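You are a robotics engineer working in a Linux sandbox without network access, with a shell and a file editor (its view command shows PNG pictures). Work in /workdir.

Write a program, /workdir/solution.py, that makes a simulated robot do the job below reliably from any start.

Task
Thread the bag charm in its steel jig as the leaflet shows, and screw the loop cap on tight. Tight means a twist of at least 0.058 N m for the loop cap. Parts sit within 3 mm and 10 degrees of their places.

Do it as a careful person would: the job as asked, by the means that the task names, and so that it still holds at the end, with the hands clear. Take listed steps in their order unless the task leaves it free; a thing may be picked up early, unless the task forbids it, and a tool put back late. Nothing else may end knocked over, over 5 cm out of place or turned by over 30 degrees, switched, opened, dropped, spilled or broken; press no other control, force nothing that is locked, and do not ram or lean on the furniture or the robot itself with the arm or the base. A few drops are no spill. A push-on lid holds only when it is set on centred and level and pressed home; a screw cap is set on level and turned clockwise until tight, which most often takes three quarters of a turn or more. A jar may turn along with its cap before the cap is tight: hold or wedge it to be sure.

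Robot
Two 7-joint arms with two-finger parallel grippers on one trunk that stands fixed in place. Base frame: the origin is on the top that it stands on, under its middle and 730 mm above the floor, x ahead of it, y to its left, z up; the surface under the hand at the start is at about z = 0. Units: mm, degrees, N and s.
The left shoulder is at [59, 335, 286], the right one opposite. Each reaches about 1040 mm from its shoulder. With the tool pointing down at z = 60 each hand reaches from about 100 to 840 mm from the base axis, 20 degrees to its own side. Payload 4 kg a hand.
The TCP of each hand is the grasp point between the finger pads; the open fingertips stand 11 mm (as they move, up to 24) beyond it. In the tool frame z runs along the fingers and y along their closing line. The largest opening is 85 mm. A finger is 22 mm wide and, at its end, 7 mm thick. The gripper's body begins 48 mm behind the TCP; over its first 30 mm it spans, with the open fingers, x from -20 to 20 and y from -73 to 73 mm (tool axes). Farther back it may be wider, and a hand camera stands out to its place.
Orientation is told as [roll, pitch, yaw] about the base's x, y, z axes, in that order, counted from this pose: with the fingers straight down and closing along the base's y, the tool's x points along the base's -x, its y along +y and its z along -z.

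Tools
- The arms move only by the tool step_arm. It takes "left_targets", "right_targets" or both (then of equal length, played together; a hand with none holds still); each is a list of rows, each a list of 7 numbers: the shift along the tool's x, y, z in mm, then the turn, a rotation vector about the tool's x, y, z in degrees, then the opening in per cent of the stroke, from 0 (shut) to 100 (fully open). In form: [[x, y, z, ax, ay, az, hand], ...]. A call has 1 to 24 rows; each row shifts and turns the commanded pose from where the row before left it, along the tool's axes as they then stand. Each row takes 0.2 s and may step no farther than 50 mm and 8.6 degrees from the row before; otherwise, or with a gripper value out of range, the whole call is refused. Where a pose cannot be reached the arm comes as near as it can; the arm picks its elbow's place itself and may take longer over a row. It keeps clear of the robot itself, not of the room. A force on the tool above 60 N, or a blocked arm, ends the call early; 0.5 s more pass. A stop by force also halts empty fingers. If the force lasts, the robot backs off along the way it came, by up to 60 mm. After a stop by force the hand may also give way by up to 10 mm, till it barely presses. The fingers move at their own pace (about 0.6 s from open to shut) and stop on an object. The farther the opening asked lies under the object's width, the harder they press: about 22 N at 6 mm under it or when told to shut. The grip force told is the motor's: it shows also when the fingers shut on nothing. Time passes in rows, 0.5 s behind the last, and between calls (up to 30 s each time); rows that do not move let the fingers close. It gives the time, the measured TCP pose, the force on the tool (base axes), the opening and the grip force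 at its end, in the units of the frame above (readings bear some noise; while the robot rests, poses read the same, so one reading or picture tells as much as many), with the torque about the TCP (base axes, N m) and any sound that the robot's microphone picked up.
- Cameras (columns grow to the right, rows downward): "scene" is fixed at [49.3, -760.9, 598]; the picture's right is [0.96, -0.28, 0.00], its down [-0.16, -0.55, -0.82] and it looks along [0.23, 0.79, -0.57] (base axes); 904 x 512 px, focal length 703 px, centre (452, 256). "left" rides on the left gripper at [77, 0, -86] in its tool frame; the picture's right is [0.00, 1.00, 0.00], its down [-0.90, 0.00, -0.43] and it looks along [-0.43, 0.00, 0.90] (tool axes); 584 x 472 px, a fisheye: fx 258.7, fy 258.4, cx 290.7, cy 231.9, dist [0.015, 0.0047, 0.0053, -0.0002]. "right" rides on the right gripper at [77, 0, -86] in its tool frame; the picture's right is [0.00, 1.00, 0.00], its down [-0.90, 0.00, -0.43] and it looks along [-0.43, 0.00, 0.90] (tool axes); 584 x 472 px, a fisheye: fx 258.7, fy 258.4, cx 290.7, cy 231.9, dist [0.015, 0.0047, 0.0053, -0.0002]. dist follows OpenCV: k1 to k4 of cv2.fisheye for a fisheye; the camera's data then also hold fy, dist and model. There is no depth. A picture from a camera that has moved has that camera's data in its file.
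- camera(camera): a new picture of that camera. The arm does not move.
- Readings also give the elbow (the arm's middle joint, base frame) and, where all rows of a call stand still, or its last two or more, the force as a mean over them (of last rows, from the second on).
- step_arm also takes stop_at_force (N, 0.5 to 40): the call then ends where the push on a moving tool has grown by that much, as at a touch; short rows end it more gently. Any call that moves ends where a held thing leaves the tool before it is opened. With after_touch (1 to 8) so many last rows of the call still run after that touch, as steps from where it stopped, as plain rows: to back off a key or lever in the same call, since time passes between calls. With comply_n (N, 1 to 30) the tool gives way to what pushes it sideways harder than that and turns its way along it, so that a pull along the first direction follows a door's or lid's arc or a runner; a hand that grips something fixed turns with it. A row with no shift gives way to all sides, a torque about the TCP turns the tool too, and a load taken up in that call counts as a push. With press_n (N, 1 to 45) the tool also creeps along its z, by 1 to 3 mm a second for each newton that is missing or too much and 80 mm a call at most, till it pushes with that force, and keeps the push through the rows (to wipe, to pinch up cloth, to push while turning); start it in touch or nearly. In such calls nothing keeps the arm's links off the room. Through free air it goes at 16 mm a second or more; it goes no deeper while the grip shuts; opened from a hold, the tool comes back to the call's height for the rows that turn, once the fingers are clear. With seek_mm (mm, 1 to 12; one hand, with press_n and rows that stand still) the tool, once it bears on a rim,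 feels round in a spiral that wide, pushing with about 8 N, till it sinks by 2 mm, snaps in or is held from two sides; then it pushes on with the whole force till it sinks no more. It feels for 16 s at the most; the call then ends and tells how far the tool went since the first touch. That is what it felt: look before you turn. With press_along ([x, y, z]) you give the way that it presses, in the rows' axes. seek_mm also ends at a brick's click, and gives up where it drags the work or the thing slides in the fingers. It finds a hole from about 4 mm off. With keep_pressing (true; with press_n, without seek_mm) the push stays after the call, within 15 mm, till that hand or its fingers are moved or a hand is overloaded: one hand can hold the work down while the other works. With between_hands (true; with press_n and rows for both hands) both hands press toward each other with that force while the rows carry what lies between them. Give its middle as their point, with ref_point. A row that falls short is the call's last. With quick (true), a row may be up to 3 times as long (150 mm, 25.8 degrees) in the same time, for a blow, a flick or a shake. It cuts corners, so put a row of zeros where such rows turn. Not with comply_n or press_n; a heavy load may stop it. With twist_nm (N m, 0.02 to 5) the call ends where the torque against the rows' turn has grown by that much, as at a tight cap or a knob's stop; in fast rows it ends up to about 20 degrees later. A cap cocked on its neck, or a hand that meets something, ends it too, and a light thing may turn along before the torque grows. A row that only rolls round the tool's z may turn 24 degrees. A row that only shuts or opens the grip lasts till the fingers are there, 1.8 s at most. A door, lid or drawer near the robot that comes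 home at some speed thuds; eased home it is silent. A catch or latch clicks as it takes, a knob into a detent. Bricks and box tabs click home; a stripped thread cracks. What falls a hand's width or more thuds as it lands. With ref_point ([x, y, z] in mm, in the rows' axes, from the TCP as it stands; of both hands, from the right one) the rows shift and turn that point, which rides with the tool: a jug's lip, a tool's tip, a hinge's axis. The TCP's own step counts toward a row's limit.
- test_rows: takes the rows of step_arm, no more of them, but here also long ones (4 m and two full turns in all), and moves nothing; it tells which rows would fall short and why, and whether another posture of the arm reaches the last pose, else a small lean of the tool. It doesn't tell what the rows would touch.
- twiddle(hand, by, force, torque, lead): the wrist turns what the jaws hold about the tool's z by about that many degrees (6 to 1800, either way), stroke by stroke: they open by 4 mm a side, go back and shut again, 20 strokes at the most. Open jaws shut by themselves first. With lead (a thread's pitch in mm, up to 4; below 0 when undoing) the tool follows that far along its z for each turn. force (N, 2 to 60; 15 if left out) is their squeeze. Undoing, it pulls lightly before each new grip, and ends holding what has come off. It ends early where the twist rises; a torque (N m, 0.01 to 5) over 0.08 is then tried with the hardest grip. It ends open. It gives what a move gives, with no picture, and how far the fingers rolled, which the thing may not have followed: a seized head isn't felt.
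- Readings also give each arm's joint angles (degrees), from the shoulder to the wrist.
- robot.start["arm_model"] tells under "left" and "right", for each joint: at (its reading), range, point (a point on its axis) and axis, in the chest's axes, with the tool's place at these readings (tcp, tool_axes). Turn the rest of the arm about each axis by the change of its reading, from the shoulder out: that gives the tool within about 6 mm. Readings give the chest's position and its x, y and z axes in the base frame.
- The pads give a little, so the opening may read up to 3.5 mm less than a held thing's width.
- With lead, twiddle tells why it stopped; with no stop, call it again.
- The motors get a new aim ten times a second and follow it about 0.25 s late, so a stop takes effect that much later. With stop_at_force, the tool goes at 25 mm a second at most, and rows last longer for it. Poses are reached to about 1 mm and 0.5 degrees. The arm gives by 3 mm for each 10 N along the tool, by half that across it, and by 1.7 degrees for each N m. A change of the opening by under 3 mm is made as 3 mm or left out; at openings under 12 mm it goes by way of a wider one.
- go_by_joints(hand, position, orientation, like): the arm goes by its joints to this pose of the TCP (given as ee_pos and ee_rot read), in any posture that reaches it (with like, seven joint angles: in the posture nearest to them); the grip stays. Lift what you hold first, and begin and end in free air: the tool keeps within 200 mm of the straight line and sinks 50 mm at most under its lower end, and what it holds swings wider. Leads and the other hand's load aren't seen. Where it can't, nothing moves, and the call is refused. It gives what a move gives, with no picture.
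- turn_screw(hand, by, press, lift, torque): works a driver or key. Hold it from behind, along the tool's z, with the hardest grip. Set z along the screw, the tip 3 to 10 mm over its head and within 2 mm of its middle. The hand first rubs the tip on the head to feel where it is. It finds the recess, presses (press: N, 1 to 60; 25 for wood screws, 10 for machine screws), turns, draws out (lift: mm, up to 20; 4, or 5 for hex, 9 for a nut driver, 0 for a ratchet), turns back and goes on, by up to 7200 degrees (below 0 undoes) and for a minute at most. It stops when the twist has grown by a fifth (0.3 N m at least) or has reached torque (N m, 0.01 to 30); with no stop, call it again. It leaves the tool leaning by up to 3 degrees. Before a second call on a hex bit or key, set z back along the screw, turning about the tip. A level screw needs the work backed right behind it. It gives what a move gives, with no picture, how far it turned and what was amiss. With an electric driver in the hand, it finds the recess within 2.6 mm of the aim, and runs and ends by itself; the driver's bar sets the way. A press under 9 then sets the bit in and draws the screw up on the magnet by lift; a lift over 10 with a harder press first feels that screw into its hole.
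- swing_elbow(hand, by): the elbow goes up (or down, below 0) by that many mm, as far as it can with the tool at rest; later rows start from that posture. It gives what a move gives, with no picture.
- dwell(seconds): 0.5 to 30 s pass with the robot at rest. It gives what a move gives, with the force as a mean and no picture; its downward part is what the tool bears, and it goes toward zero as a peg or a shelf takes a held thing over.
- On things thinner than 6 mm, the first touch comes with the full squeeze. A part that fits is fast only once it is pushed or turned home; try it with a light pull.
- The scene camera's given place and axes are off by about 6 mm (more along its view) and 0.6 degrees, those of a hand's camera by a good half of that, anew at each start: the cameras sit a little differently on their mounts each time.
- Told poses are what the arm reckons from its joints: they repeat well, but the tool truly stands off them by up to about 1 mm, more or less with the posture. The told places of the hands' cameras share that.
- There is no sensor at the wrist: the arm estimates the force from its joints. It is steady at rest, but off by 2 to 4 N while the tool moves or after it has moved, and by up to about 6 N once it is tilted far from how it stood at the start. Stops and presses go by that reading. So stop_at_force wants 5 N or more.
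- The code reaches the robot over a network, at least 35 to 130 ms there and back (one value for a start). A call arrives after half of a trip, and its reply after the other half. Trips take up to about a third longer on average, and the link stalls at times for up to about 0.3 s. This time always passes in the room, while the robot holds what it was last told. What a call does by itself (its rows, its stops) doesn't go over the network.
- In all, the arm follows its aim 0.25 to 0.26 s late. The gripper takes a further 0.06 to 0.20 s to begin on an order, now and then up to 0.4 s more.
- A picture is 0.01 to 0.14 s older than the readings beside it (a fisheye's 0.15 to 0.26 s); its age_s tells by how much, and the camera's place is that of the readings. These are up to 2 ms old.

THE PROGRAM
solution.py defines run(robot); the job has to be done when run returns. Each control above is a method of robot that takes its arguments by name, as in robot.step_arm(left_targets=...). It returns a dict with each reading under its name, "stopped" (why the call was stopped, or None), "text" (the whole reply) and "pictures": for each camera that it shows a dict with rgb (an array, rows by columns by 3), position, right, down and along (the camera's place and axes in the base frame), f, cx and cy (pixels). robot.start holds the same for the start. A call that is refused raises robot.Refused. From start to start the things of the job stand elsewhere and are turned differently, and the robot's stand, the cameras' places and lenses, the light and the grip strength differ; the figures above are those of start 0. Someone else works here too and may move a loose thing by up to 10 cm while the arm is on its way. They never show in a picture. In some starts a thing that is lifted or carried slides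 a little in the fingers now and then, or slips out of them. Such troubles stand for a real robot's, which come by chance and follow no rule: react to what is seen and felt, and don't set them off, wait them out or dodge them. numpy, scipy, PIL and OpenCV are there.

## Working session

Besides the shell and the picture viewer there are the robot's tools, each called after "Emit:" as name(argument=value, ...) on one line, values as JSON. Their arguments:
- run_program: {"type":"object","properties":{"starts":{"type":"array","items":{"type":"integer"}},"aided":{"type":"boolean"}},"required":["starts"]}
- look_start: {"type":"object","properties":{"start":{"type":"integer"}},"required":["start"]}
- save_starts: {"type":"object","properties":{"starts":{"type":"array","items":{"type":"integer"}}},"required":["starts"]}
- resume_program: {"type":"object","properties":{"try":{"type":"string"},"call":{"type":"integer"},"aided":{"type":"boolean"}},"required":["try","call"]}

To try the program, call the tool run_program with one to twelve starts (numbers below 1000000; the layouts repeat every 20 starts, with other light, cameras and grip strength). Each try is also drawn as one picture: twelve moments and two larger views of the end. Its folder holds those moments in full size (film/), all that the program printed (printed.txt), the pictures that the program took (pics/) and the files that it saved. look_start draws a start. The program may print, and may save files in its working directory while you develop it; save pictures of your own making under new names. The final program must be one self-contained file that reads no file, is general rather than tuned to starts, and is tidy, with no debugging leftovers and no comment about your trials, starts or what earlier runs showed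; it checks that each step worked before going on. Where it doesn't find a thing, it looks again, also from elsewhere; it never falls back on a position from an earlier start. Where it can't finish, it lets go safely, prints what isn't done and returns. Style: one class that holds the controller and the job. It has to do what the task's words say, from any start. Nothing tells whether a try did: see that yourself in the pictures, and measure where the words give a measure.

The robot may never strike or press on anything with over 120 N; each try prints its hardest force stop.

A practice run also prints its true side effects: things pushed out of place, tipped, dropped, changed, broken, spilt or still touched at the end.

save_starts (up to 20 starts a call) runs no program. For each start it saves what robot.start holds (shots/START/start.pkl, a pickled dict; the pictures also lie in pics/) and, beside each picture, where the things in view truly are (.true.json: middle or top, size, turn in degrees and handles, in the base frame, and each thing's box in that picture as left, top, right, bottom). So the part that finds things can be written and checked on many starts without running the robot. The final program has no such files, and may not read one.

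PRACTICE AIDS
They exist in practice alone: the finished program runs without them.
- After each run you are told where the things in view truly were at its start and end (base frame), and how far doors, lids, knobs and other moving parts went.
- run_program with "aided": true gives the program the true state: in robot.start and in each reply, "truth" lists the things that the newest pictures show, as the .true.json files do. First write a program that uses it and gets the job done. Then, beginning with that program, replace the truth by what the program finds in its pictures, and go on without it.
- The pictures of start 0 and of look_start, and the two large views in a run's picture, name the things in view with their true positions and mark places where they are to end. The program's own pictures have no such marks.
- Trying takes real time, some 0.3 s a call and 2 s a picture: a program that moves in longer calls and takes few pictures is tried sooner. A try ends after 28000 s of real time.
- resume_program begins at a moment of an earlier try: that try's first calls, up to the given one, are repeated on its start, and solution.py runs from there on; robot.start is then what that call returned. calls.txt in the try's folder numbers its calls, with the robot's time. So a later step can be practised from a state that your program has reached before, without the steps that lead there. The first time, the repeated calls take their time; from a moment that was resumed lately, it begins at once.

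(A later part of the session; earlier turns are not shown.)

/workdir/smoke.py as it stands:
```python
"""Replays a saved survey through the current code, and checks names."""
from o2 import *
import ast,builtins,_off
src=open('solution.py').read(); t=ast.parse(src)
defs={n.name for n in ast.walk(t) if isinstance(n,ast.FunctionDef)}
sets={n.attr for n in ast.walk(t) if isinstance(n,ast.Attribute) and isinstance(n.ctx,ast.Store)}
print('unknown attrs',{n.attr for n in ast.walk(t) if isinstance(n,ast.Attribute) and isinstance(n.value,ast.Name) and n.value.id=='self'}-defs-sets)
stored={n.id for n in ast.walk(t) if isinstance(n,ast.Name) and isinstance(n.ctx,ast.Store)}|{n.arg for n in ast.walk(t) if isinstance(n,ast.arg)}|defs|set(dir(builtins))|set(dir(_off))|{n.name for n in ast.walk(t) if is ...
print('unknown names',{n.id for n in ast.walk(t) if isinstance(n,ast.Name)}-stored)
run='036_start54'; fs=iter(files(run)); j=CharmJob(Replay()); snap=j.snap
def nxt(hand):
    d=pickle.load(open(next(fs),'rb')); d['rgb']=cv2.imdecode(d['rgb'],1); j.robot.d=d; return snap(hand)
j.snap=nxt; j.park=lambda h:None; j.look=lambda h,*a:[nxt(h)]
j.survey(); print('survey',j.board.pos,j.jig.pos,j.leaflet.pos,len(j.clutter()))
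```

Emit:
run_program(starts=[207], aided=true)

```text
start 207: the program ran to its end; ended at 134 s after 60 calls; force stops 0; side effects: none; picture: runs/062_start207/film.png
truly, at the start (base frame, mm): charm bar middle [278.0, 166.0, 72.0], turned -90.0 degrees; wooden bead middle [311.0, -201.0, 8.0], turned 72.0 degrees; aluminium cube middle [81.0, 77.0, 7.0], turned -117.0 degrees; copper cube middle [103.0, -91.0, 16.0], turned 70.0 degrees; brass cube middle [119.0, 42.0, 16.0], turned -58.0 degrees; pink bead middle [132.0, 260.0, 5.0], turned 98.0 degrees; teal bead middle [284.0, -106.0, 17.0], turned -141.0 degrees; loop cap middle [274.0, 74.0, 16.0], turned -1.0 degrees; leaflet middle [451.0, 76.0, 133.0], turned -85.0 degrees; white bead middle [206.0, -114.0, 14.0], turned -90.0 degrees; black work board middle [206.0, 41.0, 12.0], turned -90.0 degrees; beading jig middle [186.0, 41.0, 23.0], turned -90.0 degrees; purple bead middle [144.0, -54.0, 17.0], turned -90.0 degrees; blue cloth middle [301.0, -418.0, 16.0], its own corners [[348.0, -519.0, 5.0], [296.0, -422.0, 1.0], [210.0, -308.0, 1.0], [368.0, -438.0, 1.0]], 26% lying open
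truly, at the end (base frame, mm): charm bar middle [186.0, 41.0, 84.0], turned -90.0 degrees; wooden bead middle [311.0, -201.0, 8.0], turned 72.0 degrees; aluminium cube middle [81.0, 77.0, 7.0], turned -117.0 degrees; copper cube middle [103.0, -91.0, 16.0], turned 70.0 degrees; brass cube middle [119.0, 42.0, 16.0], turned -58.0 degrees; pink bead middle [132.0, 260.0, 5.0], turned 98.0 degrees; teal bead middle [284.0, -106.0, 17.0], turned -141.0 degrees; loop cap middle [274.0, 74.0, 16.0], turned -1.0 degrees
```

```bash
cd /workdir && for s in 061_start175 062_start207; do echo "# $s"; sed -E 's/ +/ /g' runs/$s/log.txt | grep -v "TRUE\|==\|Stopped\|END\|fit brass\|fit loop\|seated True" | cut -c1-260; done
```

```text
# 061_start175
30 189 survey board [256. -58.7 0. ] jig [236.1 -58.7 0. ] 1.37 [array([255.8, -58.9]), array([256.2, -58.6])]
38 204 bar tip [ 0.9 -0.4] m 0.41 jig [236.1 -58.7] 0.2 1.37 [244. -34. 23.] T yaw 160 tilt 90
charm bar: it does not stand where it should
79 314 fit charm bar [73, 76, 79] [244. -29.4 27.1] m 1.21 tilt 83 yaw -97 err [-0. 4.6 4.1] T yaw 160 tilt 90
79 314 shows locate True 
89 341 fit charm bar [83, 86, 89] [196.9 85.1 56.2] m 0.92 tilt 27 yaw -51 err [-47.1 119.1 33.2] T yaw 160 tilt 90
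89 341 shows locate True 
100 371 fit charm bar [93, 96, 100] [243.2 -34. 22.4] m 1.48 tilt 88 yaw 90 err [-0.8 -0. -0.6] T yaw 160 tilt 90
100 371 shows locate True 
100 371 plan 250.1 right seat [-13.6 0. 36. ] z [-0.5 0. -0.9] gap 19.2 1.1s
101 378 plan 64.2 left seat [34.4 -0. 46.7] z [ 0.5 0.3 -0.8] gap 19.2 1.5s
105 388 hover [243.1 -33.6 22.4] m 1.52 tilt 88 yaw 90 err [-0.9 0.4 -0.6] T yaw 160 tilt 90
119 416 SETDOWN (array([264., 3., 14.]), 'T yaw -116 tilt 93') [-0.1 -0.1 -1. ]
127 430 bar tip [0.2 0.1] m 0.18 jig [236.3 -58.7] 0.2 1.38 [264. 3. 14.] T yaw -116 tilt 93
charm bar: it does not stand where it should
169 539 fit charm bar [162, 165, 169] [264.7 3. 15. ] m 2.13 tilt 93 yaw 74 err [0.7 0. 1. ] T yaw -116 tilt 93
169 539 shows locate True 
169 539 plan 5.9 right seat [ 7.8 0. 20.8] z [ 0.6 -0.3 -0.7] gap 19.2 0.9s
170 546 plan 6.7 right seat [ 7.8 0. 20.8] z [ 0.6 -0.3 -0.7] gap 19.2 0.9s
174 554 hover [264.6 3. 15. ] m 1.64 tilt 93 yaw 74 err [0.6 0. 1. ] T yaw -116 tilt 93
186 572 held [ 8.3 0. 20.9] -> [ 8.5 0. 21.1] turn [-0. -0.6 -0. ] m 1.14 true [ 8.7 0.1 21.5] T yaw -84 tilt 0
197 586 held [ 8.8 0. 20.8] -> [ 8.7 0. 20.7] turn [-0. -0.1 0. ] m 1.24 true [ 9.3 -0. 21.2] T yaw -84 tilt 0
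217 612 held [ 8.7 0. 20.7] -> [ 8.5 0. 20.5] turn [-0. -0. -0.] m 1.15 true [ 9.2 0.2 21.1] T yaw -85 tilt 0
237 645 pecks [-0.9 -0.2 -0.4] [-0.7 0.1 -0. ] [-2. 0.7 -0. ] [ 0.4 0. -1. ] [-1. 0.9 1. ] [-1.1 0.4 -0.2] [ 0.3 -0.1 -1. ] [-1.2 -0.1 1. ] [ 0.3 0.8 -0.8] [-2.2 0.7 1. ] [-0.1 -0.3 -1.6] [ -1.6 1.1 -11. ]
# 062_start207
32 81 survey board [205.8 41.3 0. ] jig [185.9 41.4 0. ] 1.48 [array([206.1, 40.9]), array([205.6, 41.8])]
40 96 bar tip [-0.2 0.2] m 1.18 jig [185.9 41.4] 0.1 1.48 [278. 166. 72.] T yaw -90 tilt 0
50 109 held [-0.2 0. 57.7] -> [-0.1 -0. 57.7] turn [ 0. -0.1 -0. ] m 1.30 true [ 1. -0. 58.] T yaw -90 tilt 0
52 115 pecks [ -0.1 -0.2 -11.2]
```

```bash
cd /workdir && ls src && cat src/[0-5]*.py > solution.py; python3 -m py_compile solution.py; python3 smoke.py; awk 'length>120' solution.py; wc solution.py; diff good_059.py solution.py
```

```text
00_head.py
10_motion.py
20_sight.py
21_fit.py
22_find.py
30_plan.py
40_job.py
50_run.py
aided.py
am.py
baronly.py
dev.py
dev_init.py
drop.py
flip.py
foot.py
hold.py
skew.py
slid.py
stress.py
strip.py
unknown attrs set()
unknown names set()
survey [205.8   41.86   0.  ] [185.88  41.95   0.  ] [365.39  91.58   0.  ] 10
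 1676 11689 95135 solution.py
528c528
<         noise = np.where(good, 0.1 + reach / 20 + offsets ** 2, 1e9)
---
>         noise = np.where(good, 0.25 + (max(reach - 4, 0) / 2) ** 2 + offsets ** 2, 1e9)
534d533
<         guess = np.array([0] * 6 + [*self.board.pos[:2], heading(self.board.axes[:, 0]), -0.3])
536,542c535,546
<         for hand in HANDS:
<             self.lens[hand] = guess
<             for reach in (22, 22, 14, 14, 8, 8, 5, 4, 3, 3):
<                 self.equations[hand] = np.column_stack([np.diag(trust), trust * guess])
<                 self.refine_lens(hand, [view for view in views if view.hand == hand], reach)
<         x, y, yaw = np.mean([self.lens[hand][6:9] for hand in HANDS], 0)
<         self.board = Record(pos=np.array([x, y, 0]), axes=turn(Z, yaw))
---
>         for _ in range(4):
>             guess = np.array([0] * 6 + [*self.board.pos[:2], heading(self.board.axes[:, 0]), -0.3])
>             for hand in HANDS:
>                 self.lens[hand] = guess
>                 for reach in (22, 22, 14, 14, 8, 8, 5, 4, 3, 3):
>                     self.equations[hand] = np.column_stack([np.diag(trust), trust * guess])
>                     self.refine_lens(hand, [view for view in views if view.hand == hand], reach)
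>             x, y, yaw = np.mean([self.lens[hand][6:9] for hand in HANDS], 0)
>             self.board = Record(pos=np.array([x, y, 0]), axes=turn(Z, yaw))
>             if np.linalg.norm(self.lens["left"][6:8] - self.lens["right"][6:8]) < 4:
>                 return
>         raise Lost("the two cameras do not agree on where the work board is")
964,966c968,970
<         rise = min(thing.pos[2] - self.floor(thing.pos), 9.0) - 1.5
<         for line, width in self.closing_lines(part, thing):
<             plumb = unit(line * line[2] - Z)
---
>         for (line, width), along in product(self.closing_lines(part, thing), (0, -13, 25, 48) if name == BAR else (0,)):
>             point, plumb = thing.pos + along * thing.axes[:, 2], unit(line * line[2] - Z)
>             rise = min(point[2] - self.floor(point), 9.0) - 1.5
979,980c983,984
<                         found.append(Record(pos=thing.pos - axes @ seat, axes=axes, seat=seat, cost=cost,
<                                             width=width, gap=width + spare))
---
>                         found.append(Record(pos=point - axes @ seat, axes=axes, seat=seat + (thing.pos - point) @ axes,
>                                             cost=cost + abs(along) / 7, width=width, gap=width + spare))
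1264c1268,1271
<         if bar.mark > 0.7 and self.slide(hand, foot + bar.axes @ grip * (0, 1, 1), stop_at_force=8):
---
>         # A bar that is not seen is still felt for, as the arms will no longer keep off a place found empty.
>         seen = bar.mark > 0.7
>         bar = bar if seen else self.bar
>         if self.slide(hand, foot + bar.axes @ grip * (0, 1, 1), stop_at_force=8):
1265a1273,1274
>         elif seen:
>             raise Failed("something is in the way of the fingers")
1489d1497
<             self.bar = None if name == BAR else self.bar
```

Emit:
run_program(starts=[182,183,184,185,189,191,192,193,195,208,214,227])

```text
start 182: the program ran to its end; ended at 1271 s after 518 calls; force stops 0; side effects: none; picture: runs/063_start182/film.png
truly, at the start (base frame, mm): charm bar middle [378.0, 216.0, 72.0], turned -90.0 degrees; wooden bead middle [280.0, -140.0, 9.0], turned -177.0 degrees; aluminium cube middle [293.0, 353.0, 7.0], turned -4.0 degrees; copper cube middle [178.0, -59.0, 7.0], turned -75.0 degrees; brass cube middle [113.0, 96.0, 7.0], turned -15.0 degrees; pink bead middle [251.0, 373.0, 5.0], turned -9.0 degrees; teal bead middle [281.0, 268.0, 17.0], turned -80.0 degrees; loop cap middle [363.0, 100.0, 16.0], turned 104.0 degrees; leaflet middle [570.0, 65.0, 133.0], turned -88.0 degrees; beading jig middle [286.0, 91.0, 23.0], turned -90.0 degrees; black work board middle [306.0, 91.0, 12.0], turned -90.0 degrees; white bead middle [306.0, -64.0, 14.0], turned -90.0 degrees; purple bead middle [244.0, -4.0, 17.0], turned -90.0 degrees
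truly, at the end (base frame, mm): charm bar middle [286.0, 91.0, 84.0], turned -89.0 degrees; wooden bead middle [285.0, 91.0, 65.0], turned -126.0 degrees; aluminium cube middle [285.0, 91.0, 80.0], turned -90.0 degrees; copper cube middle [285.0, 91.0, 94.0], turned 0.0 degrees; brass cube middle [285.0, 91.0, 108.0], turned -90.0 degrees; pink bead middle [285.0, 91.0, 120.0], turned 93.0 degrees; teal bead middle [285.0, 91.0, 132.0], turned -105.0 degrees; loop cap middle [286.0, 91.0, 153.0], turned -88.0 degrees
pink bead: the part has slipped from the fingers
loop cap: the part has slipped from the fingers
The charm is threaded and its cap is tight.

start 183: the program ran to its end; ended at 1923 s after 774 calls; force stops 0; side effects: none; picture: runs/063_start183/film.png
truly, at the start (base frame, mm): charm bar middle [428.0, 116.0, 72.0], turned -90.0 degrees; wooden bead middle [173.0, -9.0, 8.0], turned 91.0 degrees; aluminium cube middle [298.0, -209.0, 7.0], turned -114.0 degrees; copper cube middle [107.0, -132.0, 7.0], turned -104.0 degrees; brass cube middle [201.0, 71.0, 7.0], turned 153.0 degrees; pink bead middle [393.0, -193.0, 14.0], turned 89.0 degrees; teal bead middle [270.0, 229.0, 8.0], turned -62.0 degrees; loop cap middle [441.0, 63.0, 16.0], turned -165.0 degrees; white bead middle [356.0, -164.0, 14.0], turned -90.0 degrees; leaflet middle [609.0, 8.0, 133.0], turned -96.0 degrees; purple bead middle [294.0, -104.0, 17.0], turned -90.0 degrees; beading jig middle [336.0, -9.0, 23.0], turned -90.0 degrees; black work board middle [356.0, -9.0, 12.0], turned -90.0 degrees; blue cloth middle [451.0, -468.0, 16.0], its own corners [[498.0, -569.0, 5.0], [446.0, -472.0, 1.0], [360.0, -358.0, 1.0], [518.0, -488.0, 1.0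]], 26% lying open
truly, at the end (base frame, mm): charm bar middle [335.0, -10.0, 84.0], turned -89.0 degrees; wooden bead middle [336.0, -9.0, 65.0], turned -137.0 degrees; aluminium cube middle [335.0, -10.0, 80.0], turned -91.0 degrees; copper cube middle [335.0, -10.0, 94.0], turned -91.0 degrees; brass cube middle [335.0, -10.0, 108.0], turned -2.0 degrees; pink bead middle [335.0, -10.0, 120.0], turned 153.0 degrees; teal bead middle [336.0, -10.0, 132.0], turned 152.0 degrees; loop cap middle [335.0, -10.0, 153.0], turned -87.0 degrees
brass cube: the part has slipped from the fingers
teal bead: the part has slipped from the fingers
loop cap: the part has slipped from the fingers
The charm is threaded and its cap is tight.

start 184: the program ran to its end; ended at 1000 s after 419 calls; force stops 0; side effects: none; picture: runs/063_start184/film.png
truly, at the start (base frame, mm): charm bar middle [428.0, 116.0, 72.0], turned -90.0 degrees; wooden bead middle [237.0, 174.0, 9.0], turned 36.0 degrees; aluminium cube middle [274.0, -69.0, 16.0], turned 166.0 degrees; copper cube middle [204.0, -92.0, 7.0], turned 75.0 degrees; brass cube middle [233.0, 131.0, 7.0], turned -170.0 degrees; pink bead middle [334.0, 99.0, 14.0], turned -172.0 degrees; teal bead middle [508.0, -173.0, 8.0], turned 96.0 degrees; loop cap middle [384.0, -127.0, 16.0], turned -80.0 degrees; leaflet middle [622.0, 15.0, 133.0], turned -89.0 degrees; white bead middle [356.0, -164.0, 14.0], turned -90.0 degrees; beading jig middle [336.0, -9.0, 23.0], turned -90.0 degrees; black work board middle [356.0, -9.0, 12.0], turned -90.0 degrees; blue cloth middle [451.0, -468.0, 16.0], its own corners [[498.0, -569.0, 5.0], [446.0, -472.0, 1.0], [360.0, -358.0, 1.0], [518.0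, -488.0, 1.0]], 26% lying open; purple bead middle [294.0, -104.0, 17.0], turned -90.0 degrees
truly, at the end (base frame, mm): charm bar middle [336.0, -11.0, 84.0], turned -92.0 degrees; wooden bead middle [336.0, -10.0, 65.0], turned 153.0 degrees; aluminium cube middle [336.0, -11.0, 80.0], turned -92.0 degrees; copper cube middle [336.0, -11.0, 94.0], turned 88.0 degrees; brass cube middle [336.0, -11.0, 108.0], turned -92.0 degrees; pink bead middle [336.0, -11.0, 120.0], turned 44.0 degrees; teal bead middle [336.0, -11.0, 132.0], turned 47.0 degrees; loop cap middle [336.0, -11.0, 153.0], turned -84.0 degrees
The charm is threaded and its cap is tight.

start 185: the program ran to its end; ended at 1291 s after 539 calls; force stops 0; side effects: none; picture: runs/063_start185/film.png
truly, at the start (base frame, mm): charm bar middle [378.0, 166.0, 72.0], turned -90.0 degrees; wooden bead middle [158.0, -22.0, 8.0], turned 124.0 degrees; aluminium cube middle [252.0, 293.0, 7.0], turned 41.0 degrees; copper cube middle [373.0, 43.0, 16.0], turned -136.0 degrees; brass cube middle [385.0, -132.0, 16.0], turned -63.0 degrees; pink bead middle [103.0, 198.0, 5.0], turned 16.0 degrees; teal bead middle [109.0, 61.0, 8.0], turned -22.0 degrees; loop cap middle [205.0, -166.0, 7.0], turned 92.0 degrees; leaflet middle [569.0, 30.0, 133.0], turned -91.0 degrees; white bead middle [306.0, -114.0, 14.0], turned -90.0 degrees; black work board middle [306.0, 41.0, 12.0], turned -90.0 degrees; beading jig middle [286.0, 41.0, 23.0], turned -90.0 degrees; purple bead middle [244.0, -54.0, 17.0], turned -90.0 degrees; blue cloth middle [401.0, -419.0, 16.0], its own corners [[448.0, -519.0, 5.0], [396.0, -422.0, 1.0], [310.0, -308.0, 1.0], [468.0, -438.0, 1.0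]], 26% lying open
truly, at the end (base frame, mm): charm bar middle [286.0, 41.0, 84.0], turned -92.0 degrees; wooden bead middle [287.0, 42.0, 65.0], turned -17.0 degrees; aluminium cube middle [287.0, 42.0, 80.0], turned 88.0 degrees; copper cube middle [287.0, 41.0, 94.0], turned 88.0 degrees; brass cube middle [287.0, 41.0, 108.0], turned 88.0 degrees; pink bead middle [287.0, 41.0, 120.0], turned -171.0 degrees; teal bead middle [287.0, 41.0, 132.0], turned 178.0 degrees; loop cap middle [286.0, 41.0, 153.0], turned 98.0 degrees
The charm is threaded and its cap is tight.

start 189: the program ran to its end; ended at 1016 s after 419 calls; force stops 0; side effects: none; picture: runs/063_start189/film.png
truly, at the start (base frame, mm): charm bar middle [278.0, 66.0, 72.0], turned -90.0 degrees; wooden bead middle [246.0, 7.0, 17.0], turned -116.0 degrees; aluminium cube middle [242.0, 126.0, 16.0], turned 134.0 degrees; copper cube middle [175.0, -328.0, 7.0], turned 50.0 degrees; brass cube middle [287.0, -30.0, 16.0], turned -177.0 degrees; pink bead middle [302.0, 200.0, 5.0], turned 175.0 degrees; teal bead middle [325.0, -70.0, 8.0], turned 83.0 degrees; loop cap middle [320.0, -254.0, 7.0], turned 180.0 degrees; leaflet middle [462.0, -101.0, 133.0], turned -86.0 degrees; white bead middle [206.0, -214.0, 14.0], turned -90.0 degrees; black work board middle [206.0, -59.0, 12.0], turned -90.0 degrees; beading jig middle [186.0, -59.0, 23.0], turned -90.0 degrees; purple bead middle [144.0, -154.0, 17.0], turned -90.0 degrees
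truly, at the end (base frame, mm): charm bar middle [186.0, -59.0, 84.0], turned -90.0 degrees; wooden bead middle [187.0, -60.0, 65.0], turned -116.0 degrees; aluminium cube middle [186.0, -60.0, 80.0], turned 89.0 degrees; copper cube middle [186.0, -60.0, 94.0], turned -1.0 degrees; brass cube middle [187.0, -59.0, 108.0], turned -90.0 degrees; pink bead middle [186.0, -60.0, 120.0], turned 51.0 degrees; teal bead middle [186.0, -60.0, 132.0], turned -68.0 degrees; loop cap middle [186.0, -59.0, 153.0], turned -89.0 degrees
The charm is threaded and its cap is tight.

start 191: the program ran to its end; ended at 1242 s after 528 calls; force stops 0; side effects: none; picture: runs/063_start191/film.png
truly, at the start (base frame, mm): charm bar middle [378.0, 166.0, 72.0], turned -90.0 degrees; wooden bead middle [365.0, -79.0, 17.0], turned -83.0 degrees; aluminium cube middle [112.0, 171.0, 7.0], turned -143.0 degrees; copper cube middle [275.0, 210.0, 16.0], turned -94.0 degrees; brass cube middle [360.0, 79.0, 16.0], turned 172.0 degrees; pink bead middle [387.0, 33.0, 14.0], turned -140.0 degrees; teal bead middle [362.0, -35.0, 17.0], turned 57.0 degrees; loop cap middle [174.0, 146.0, 7.0], turned -117.0 degrees; leaflet middle [549.0, 33.0, 133.0], turned -85.0 degrees; white bead middle [306.0, -114.0, 14.0], turned -90.0 degrees; beading jig middle [286.0, 41.0, 23.0], turned -90.0 degrees; purple bead middle [244.0, -54.0, 17.0], turned -90.0 degrees; black work board middle [306.0, 41.0, 12.0], turned -90.0 degrees
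truly, at the end (base frame, mm): charm bar middle [286.0, 43.0, 84.0], turned -95.0 degrees; wooden bead middle [286.0, 43.0, 65.0], turned 56.0 degrees; aluminium cube middle [286.0, 42.0, 80.0], turned 175.0 degrees; copper cube middle [286.0, 42.0, 94.0], turned 175.0 degrees; brass cube middle [286.0, 42.0, 108.0], turned -5.0 degrees; pink bead middle [287.0, 42.0, 120.0], turned -117.0 degrees; teal bead middle [286.0, 42.0, 132.0], turned 142.0 degrees; loop cap middle [286.0, 43.0, 153.0], turned -163.0 degrees
loop cap: the cap does not get tight
The charm is threaded and its cap is tight.

start 192: the program ran to its end; ended at 1499 s after 575 calls; force stops 0; side effects: bead pink on the floor; picture: runs/063_start192/film.png
truly, at the start (base frame, mm): charm bar middle [328.0, 216.0, 72.0], turned -90.0 degrees; wooden bead middle [221.0, -150.0, 8.0], turned 11.0 degrees; aluminium cube middle [156.0, 116.0, 16.0], turned -170.0 degrees; copper cube middle [223.0, -97.0, 16.0], turned -98.0 degrees; brass cube middle [315.0, 18.0, 16.0], turned -179.0 degrees; pink bead middle [156.0, 215.0, 14.0], turned 16.0 degrees; teal bead middle [216.0, 246.0, 17.0], turned -56.0 degrees; loop cap middle [325.0, -115.0, 7.0], turned 12.0 degrees; leaflet middle [502.0, 134.0, 133.0], turned -96.0 degrees; white bead middle [256.0, -64.0, 14.0], turned -90.0 degrees; beading jig middle [236.0, 91.0, 23.0], turned -90.0 degrees; black work board middle [256.0, 91.0, 12.0], turned -90.0 degrees; purple bead middle [194.0, -4.0, 17.0], turned -90.0 degrees
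truly, at the end (base frame, mm): charm bar middle [235.0, 91.0, 84.0], turned -90.0 degrees; wooden bead middle [235.0, 90.0, 65.0], turned -99.0 degrees; aluminium cube middle [235.0, 91.0, 80.0], turned 0.0 degrees; copper cube middle [235.0, 91.0, 94.0], turned 180.0 degrees; brass cube middle [235.0, 91.0, 108.0], turned -90.0 degrees; teal bead middle [216.0, 246.0, 17.0], turned -56.0 degrees; loop cap middle [325.0, -115.0, 7.0], turned 12.0 degrees
charm bar: the part has slipped from the fingers
charm bar: it does not stand where it should
aluminium cube: the part has slipped from the fingers
pink bead: the part has slipped from the fingers
Stopped, because the pink bead is nowhere to be seen. Not done: placing the pink bead, placing the teal bead, placing the loop cap, tightening the cap.

start 193: the program ran to its end; ended at 1107 s after 473 calls; force stops 0; side effects: none; picture: runs/063_start193/film.png
truly, at the start (base frame, mm): charm bar middle [378.0, 66.0, 72.0], turned -90.0 degrees; wooden bead middle [362.0, 178.0, 8.0], turned -64.0 degrees; aluminium cube middle [281.0, 149.0, 7.0], turned 35.0 degrees; copper cube middle [170.0, -158.0, 7.0], turned 2.0 degrees; brass cube middle [348.0, -145.0, 16.0], turned 74.0 degrees; pink bead middle [423.0, -243.0, 9.0], turned -68.0 degrees; teal bead middle [344.0, 43.0, 17.0], turned -158.0 degrees; loop cap middle [199.0, 106.0, 16.0], turned -139.0 degrees; leaflet middle [580.0, -75.0, 133.0], turned -90.0 degrees; white bead middle [306.0, -214.0, 14.0], turned -90.0 degrees; beading jig middle [286.0, -59.0, 23.0], turned -90.0 degrees; purple bead middle [244.0, -154.0, 17.0], turned -90.0 degrees; black work board middle [306.0, -59.0, 12.0], turned -90.0 degrees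; blue cloth middle [401.0, -519.0, 16.0], its own corners [[448.0, -619.0, 5.0], [396.0, -522.0, 1.0], [310.0, -408.0, 1.0], [468.0, -538.0, 1.0]], 26% lying open
truly, at the end (base frame, mm): charm bar middle [286.0, -59.0, 84.0], turned -92.0 degrees; wooden bead middle [285.0, -59.0, 65.0], turned 121.0 degrees; aluminium cube middle [286.0, -59.0, 80.0], turned 87.0 degrees; copper cube middle [286.0, -58.0, 94.0], turned -91.0 degrees; brass cube middle [286.0, -59.0, 108.0], turned -91.0 degrees; pink bead middle [286.0, -59.0, 120.0], turned -40.0 degrees; teal bead middle [286.0, -59.0, 132.0], turned 84.0 degrees; loop cap middle [286.0, -59.0, 153.0], turned -81.0 degrees
The charm is threaded and its cap is tight.

start 195: the program ran to its end; ended at 1255 s after 509 calls; force stops 0; side effects: none; picture: runs/063_start195/film.png
truly, at the start (base frame, mm): charm bar middle [328.0, 66.0, 72.0], turned -90.0 degrees; wooden bead middle [106.0, -179.0, 8.0], turned 72.0 degrees; aluminium cube middle [329.0, -78.0, 16.0], turned -171.0 degrees; copper cube middle [226.0, 117.0, 16.0], turned 151.0 degrees; brass cube middle [188.0, 67.0, 16.0], turned 88.0 degrees; pink bead middle [147.0, 190.0, 5.0], turned -32.0 degrees; teal bead middle [275.0, -142.0, 17.0], turned 46.0 degrees; loop cap middle [184.0, -19.0, 16.0], turned -95.0 degrees; leaflet middle [499.0, -86.0, 133.0], turned -94.0 degrees; black work board middle [256.0, -59.0, 12.0], turned -90.0 degrees; white bead middle [256.0, -214.0, 14.0], turned -90.0 degrees; beading jig middle [236.0, -59.0, 23.0], turned -90.0 degrees; blue cloth middle [351.0, -518.0, 16.0], its own corners [[398.0, -619.0, 5.0], [346.0, -522.0, 1.0], [260.0, -408.0, 1.0], [418.0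, -538.0, 1.0]], 26% lying open; purple bead middle [194.0, -154.0, 17.0], turned -90.0 degrees
truly, at the end (base frame, mm): charm bar middle [236.0, -60.0, 84.0], turned -91.0 degrees; wooden bead middle [236.0, -59.0, 65.0], turned -35.0 degrees; aluminium cube middle [235.0, -60.0, 80.0], turned -1.0 degrees; copper cube middle [235.0, -60.0, 94.0], turned 89.0 degrees; brass cube middle [235.0, -60.0, 108.0], turned 90.0 degrees; pink bead middle [235.0, -60.0, 120.0], turned -36.0 degrees; teal bead middle [235.0, -60.0, 132.0], turned -145.0 degrees; loop cap middle [236.0, -60.0, 153.0], turned -88.0 degrees
The charm is threaded and its cap is tight.

start 208: the program ran to its end; ended at 1141 s after 480 calls; force stops 0; side effects: none; picture: runs/063_start208/film.png
truly, at the start (base frame, mm): charm bar middle [278.0, 166.0, 72.0], turned -90.0 degrees; wooden bead middle [101.0, 51.0, 17.0], turned -49.0 degrees; aluminium cube middle [145.0, 246.0, 7.0], turned 135.0 degrees; copper cube middle [34.0, 92.0, 7.0], turned -156.0 degrees; brass cube middle [161.0, -215.0, 7.0], turned 44.0 degrees; pink bead middle [196.0, 257.0, 5.0], turned -108.0 degrees; teal bead middle [125.0, 159.0, 17.0], turned 103.0 degrees; loop cap middle [64.0, -173.0, 7.0], turned -19.0 degrees; leaflet middle [453.0, 49.0, 133.0], turned -83.0 degrees; black work board middle [206.0, 41.0, 12.0], turned -90.0 degrees; beading jig middle [186.0, 41.0, 23.0], turned -90.0 degrees; white bead middle [206.0, -114.0, 14.0], turned -90.0 degrees; purple bead middle [144.0, -54.0, 17.0], turned -90.0 degrees
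truly, at the end (base frame, mm): charm bar middle [186.0, 42.0, 84.0], turned -90.0 degrees; wooden bead middle [186.0, 41.0, 65.0], turned -33.0 degrees; aluminium cube middle [185.0, 41.0, 80.0], turned 0.0 degrees; copper cube middle [185.0, 42.0, 94.0], turned 180.0 degrees; brass cube middle [185.0, 42.0, 108.0], turned 91.0 degrees; pink bead middle [185.0, 42.0, 120.0], turned -113.0 degrees; teal bead middle [185.0, 42.0, 132.0], turned -140.0 degrees; loop cap middle [186.0, 42.0, 153.0], turned 84.0 degrees
The charm is threaded and its cap is tight.

start 214: the program ran to its end; ended at 1100 s after 468 calls; force stops 0; side effects: none; picture: runs/063_start214/film.png
truly, at the start (base frame, mm): charm bar middle [278.0, 166.0, 72.0], turned -90.0 degrees; wooden bead middle [297.0, -93.0, 17.0], turned 140.0 degrees; aluminium cube middle [52.0, 112.0, 7.0], turned 73.0 degrees; copper cube middle [315.0, 53.0, 16.0], turned -158.0 degrees; brass cube middle [311.0, 155.0, 16.0], turned 136.0 degrees; pink bead middle [103.0, -9.0, 14.0], turned -109.0 degrees; teal bead middle [218.0, -55.0, 17.0], turned -130.0 degrees; loop cap middle [337.0, 214.0, 7.0], turned 10.0 degrees; leaflet middle [466.0, 88.0, 133.0], turned -91.0 degrees; white bead middle [206.0, -114.0, 14.0], turned -90.0 degrees; beading jig middle [186.0, 41.0, 23.0], turned -90.0 degrees; black work board middle [206.0, 41.0, 12.0], turned -90.0 degrees; purple bead middle [144.0, -54.0, 17.0], turned -90.0 degrees
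truly, at the end (base frame, mm): charm bar middle [185.0, 42.0, 84.0], turned -91.0 degrees; wooden bead middle [186.0, 42.0, 65.0], turned 84.0 degrees; aluminium cube middle [185.0, 42.0, 80.0], turned -1.0 degrees; copper cube middle [185.0, 42.0, 94.0], turned -91.0 degrees; brass cube middle [185.0, 42.0, 108.0], turned -1.0 degrees; pink bead middle [185.0, 42.0, 120.0], turned 66.0 degrees; teal bead middle [185.0, 42.0, 132.0], turned 25.0 degrees; loop cap middle [185.0, 42.0, 153.0], turned -97.0 degrees
The charm is threaded and its cap is tight.

start 227: the program ran to its end; ended at 1032 s after 449 calls; force stops 0; side effects: none; picture: runs/063_start227/film.png
truly, at the start (base frame, mm): charm bar middle [278.0, 166.0, 72.0], turned -90.0 degrees; wooden bead middle [311.0, -201.0, 8.0], turned 72.0 degrees; aluminium cube middle [81.0, 77.0, 7.0], turned -117.0 degrees; copper cube middle [103.0, -91.0, 16.0], turned 70.0 degrees; brass cube middle [119.0, 42.0, 16.0], turned -58.0 degrees; pink bead middle [132.0, 260.0, 5.0], turned 98.0 degrees; teal bead middle [284.0, -106.0, 17.0], turned -141.0 degrees; loop cap middle [274.0, 74.0, 16.0], turned -1.0 degrees; leaflet middle [451.0, 76.0, 133.0], turned -85.0 degrees; white bead middle [206.0, -114.0, 14.0], turned -90.0 degrees; black work board middle [206.0, 41.0, 12.0], turned -90.0 degrees; beading jig middle [186.0, 41.0, 23.0], turned -90.0 degrees; purple bead middle [144.0, -54.0, 17.0], turned -90.0 degrees; blue cloth middle [301.0, -418.0, 16.0], its own corners [[348.0, -519.0, 5.0], [296.0, -422.0, 1.0], [210.0, -308.0, 1.0], [368.0, -438.0, 1.0]], 26% lying open
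truly, at the end (base frame, mm): charm bar middle [185.0, 42.0, 84.0], turned -90.0 degrees; wooden bead middle [185.0, 42.0, 65.0], turned 115.0 degrees; aluminium cube middle [186.0, 42.0, 80.0], turned -90.0 degrees; copper cube middle [186.0, 42.0, 94.0], turned 90.0 degrees; brass cube middle [186.0, 42.0, 108.0], turned 180.0 degrees; pink bead middle [186.0, 42.0, 120.0], turned -137.0 degrees; teal bead middle [186.0, 42.0, 132.0], turned -130.0 degrees; loop cap middle [185.0, 42.0, 153.0], turned -87.0 degrees
The charm is threaded and its cap is tight.
```

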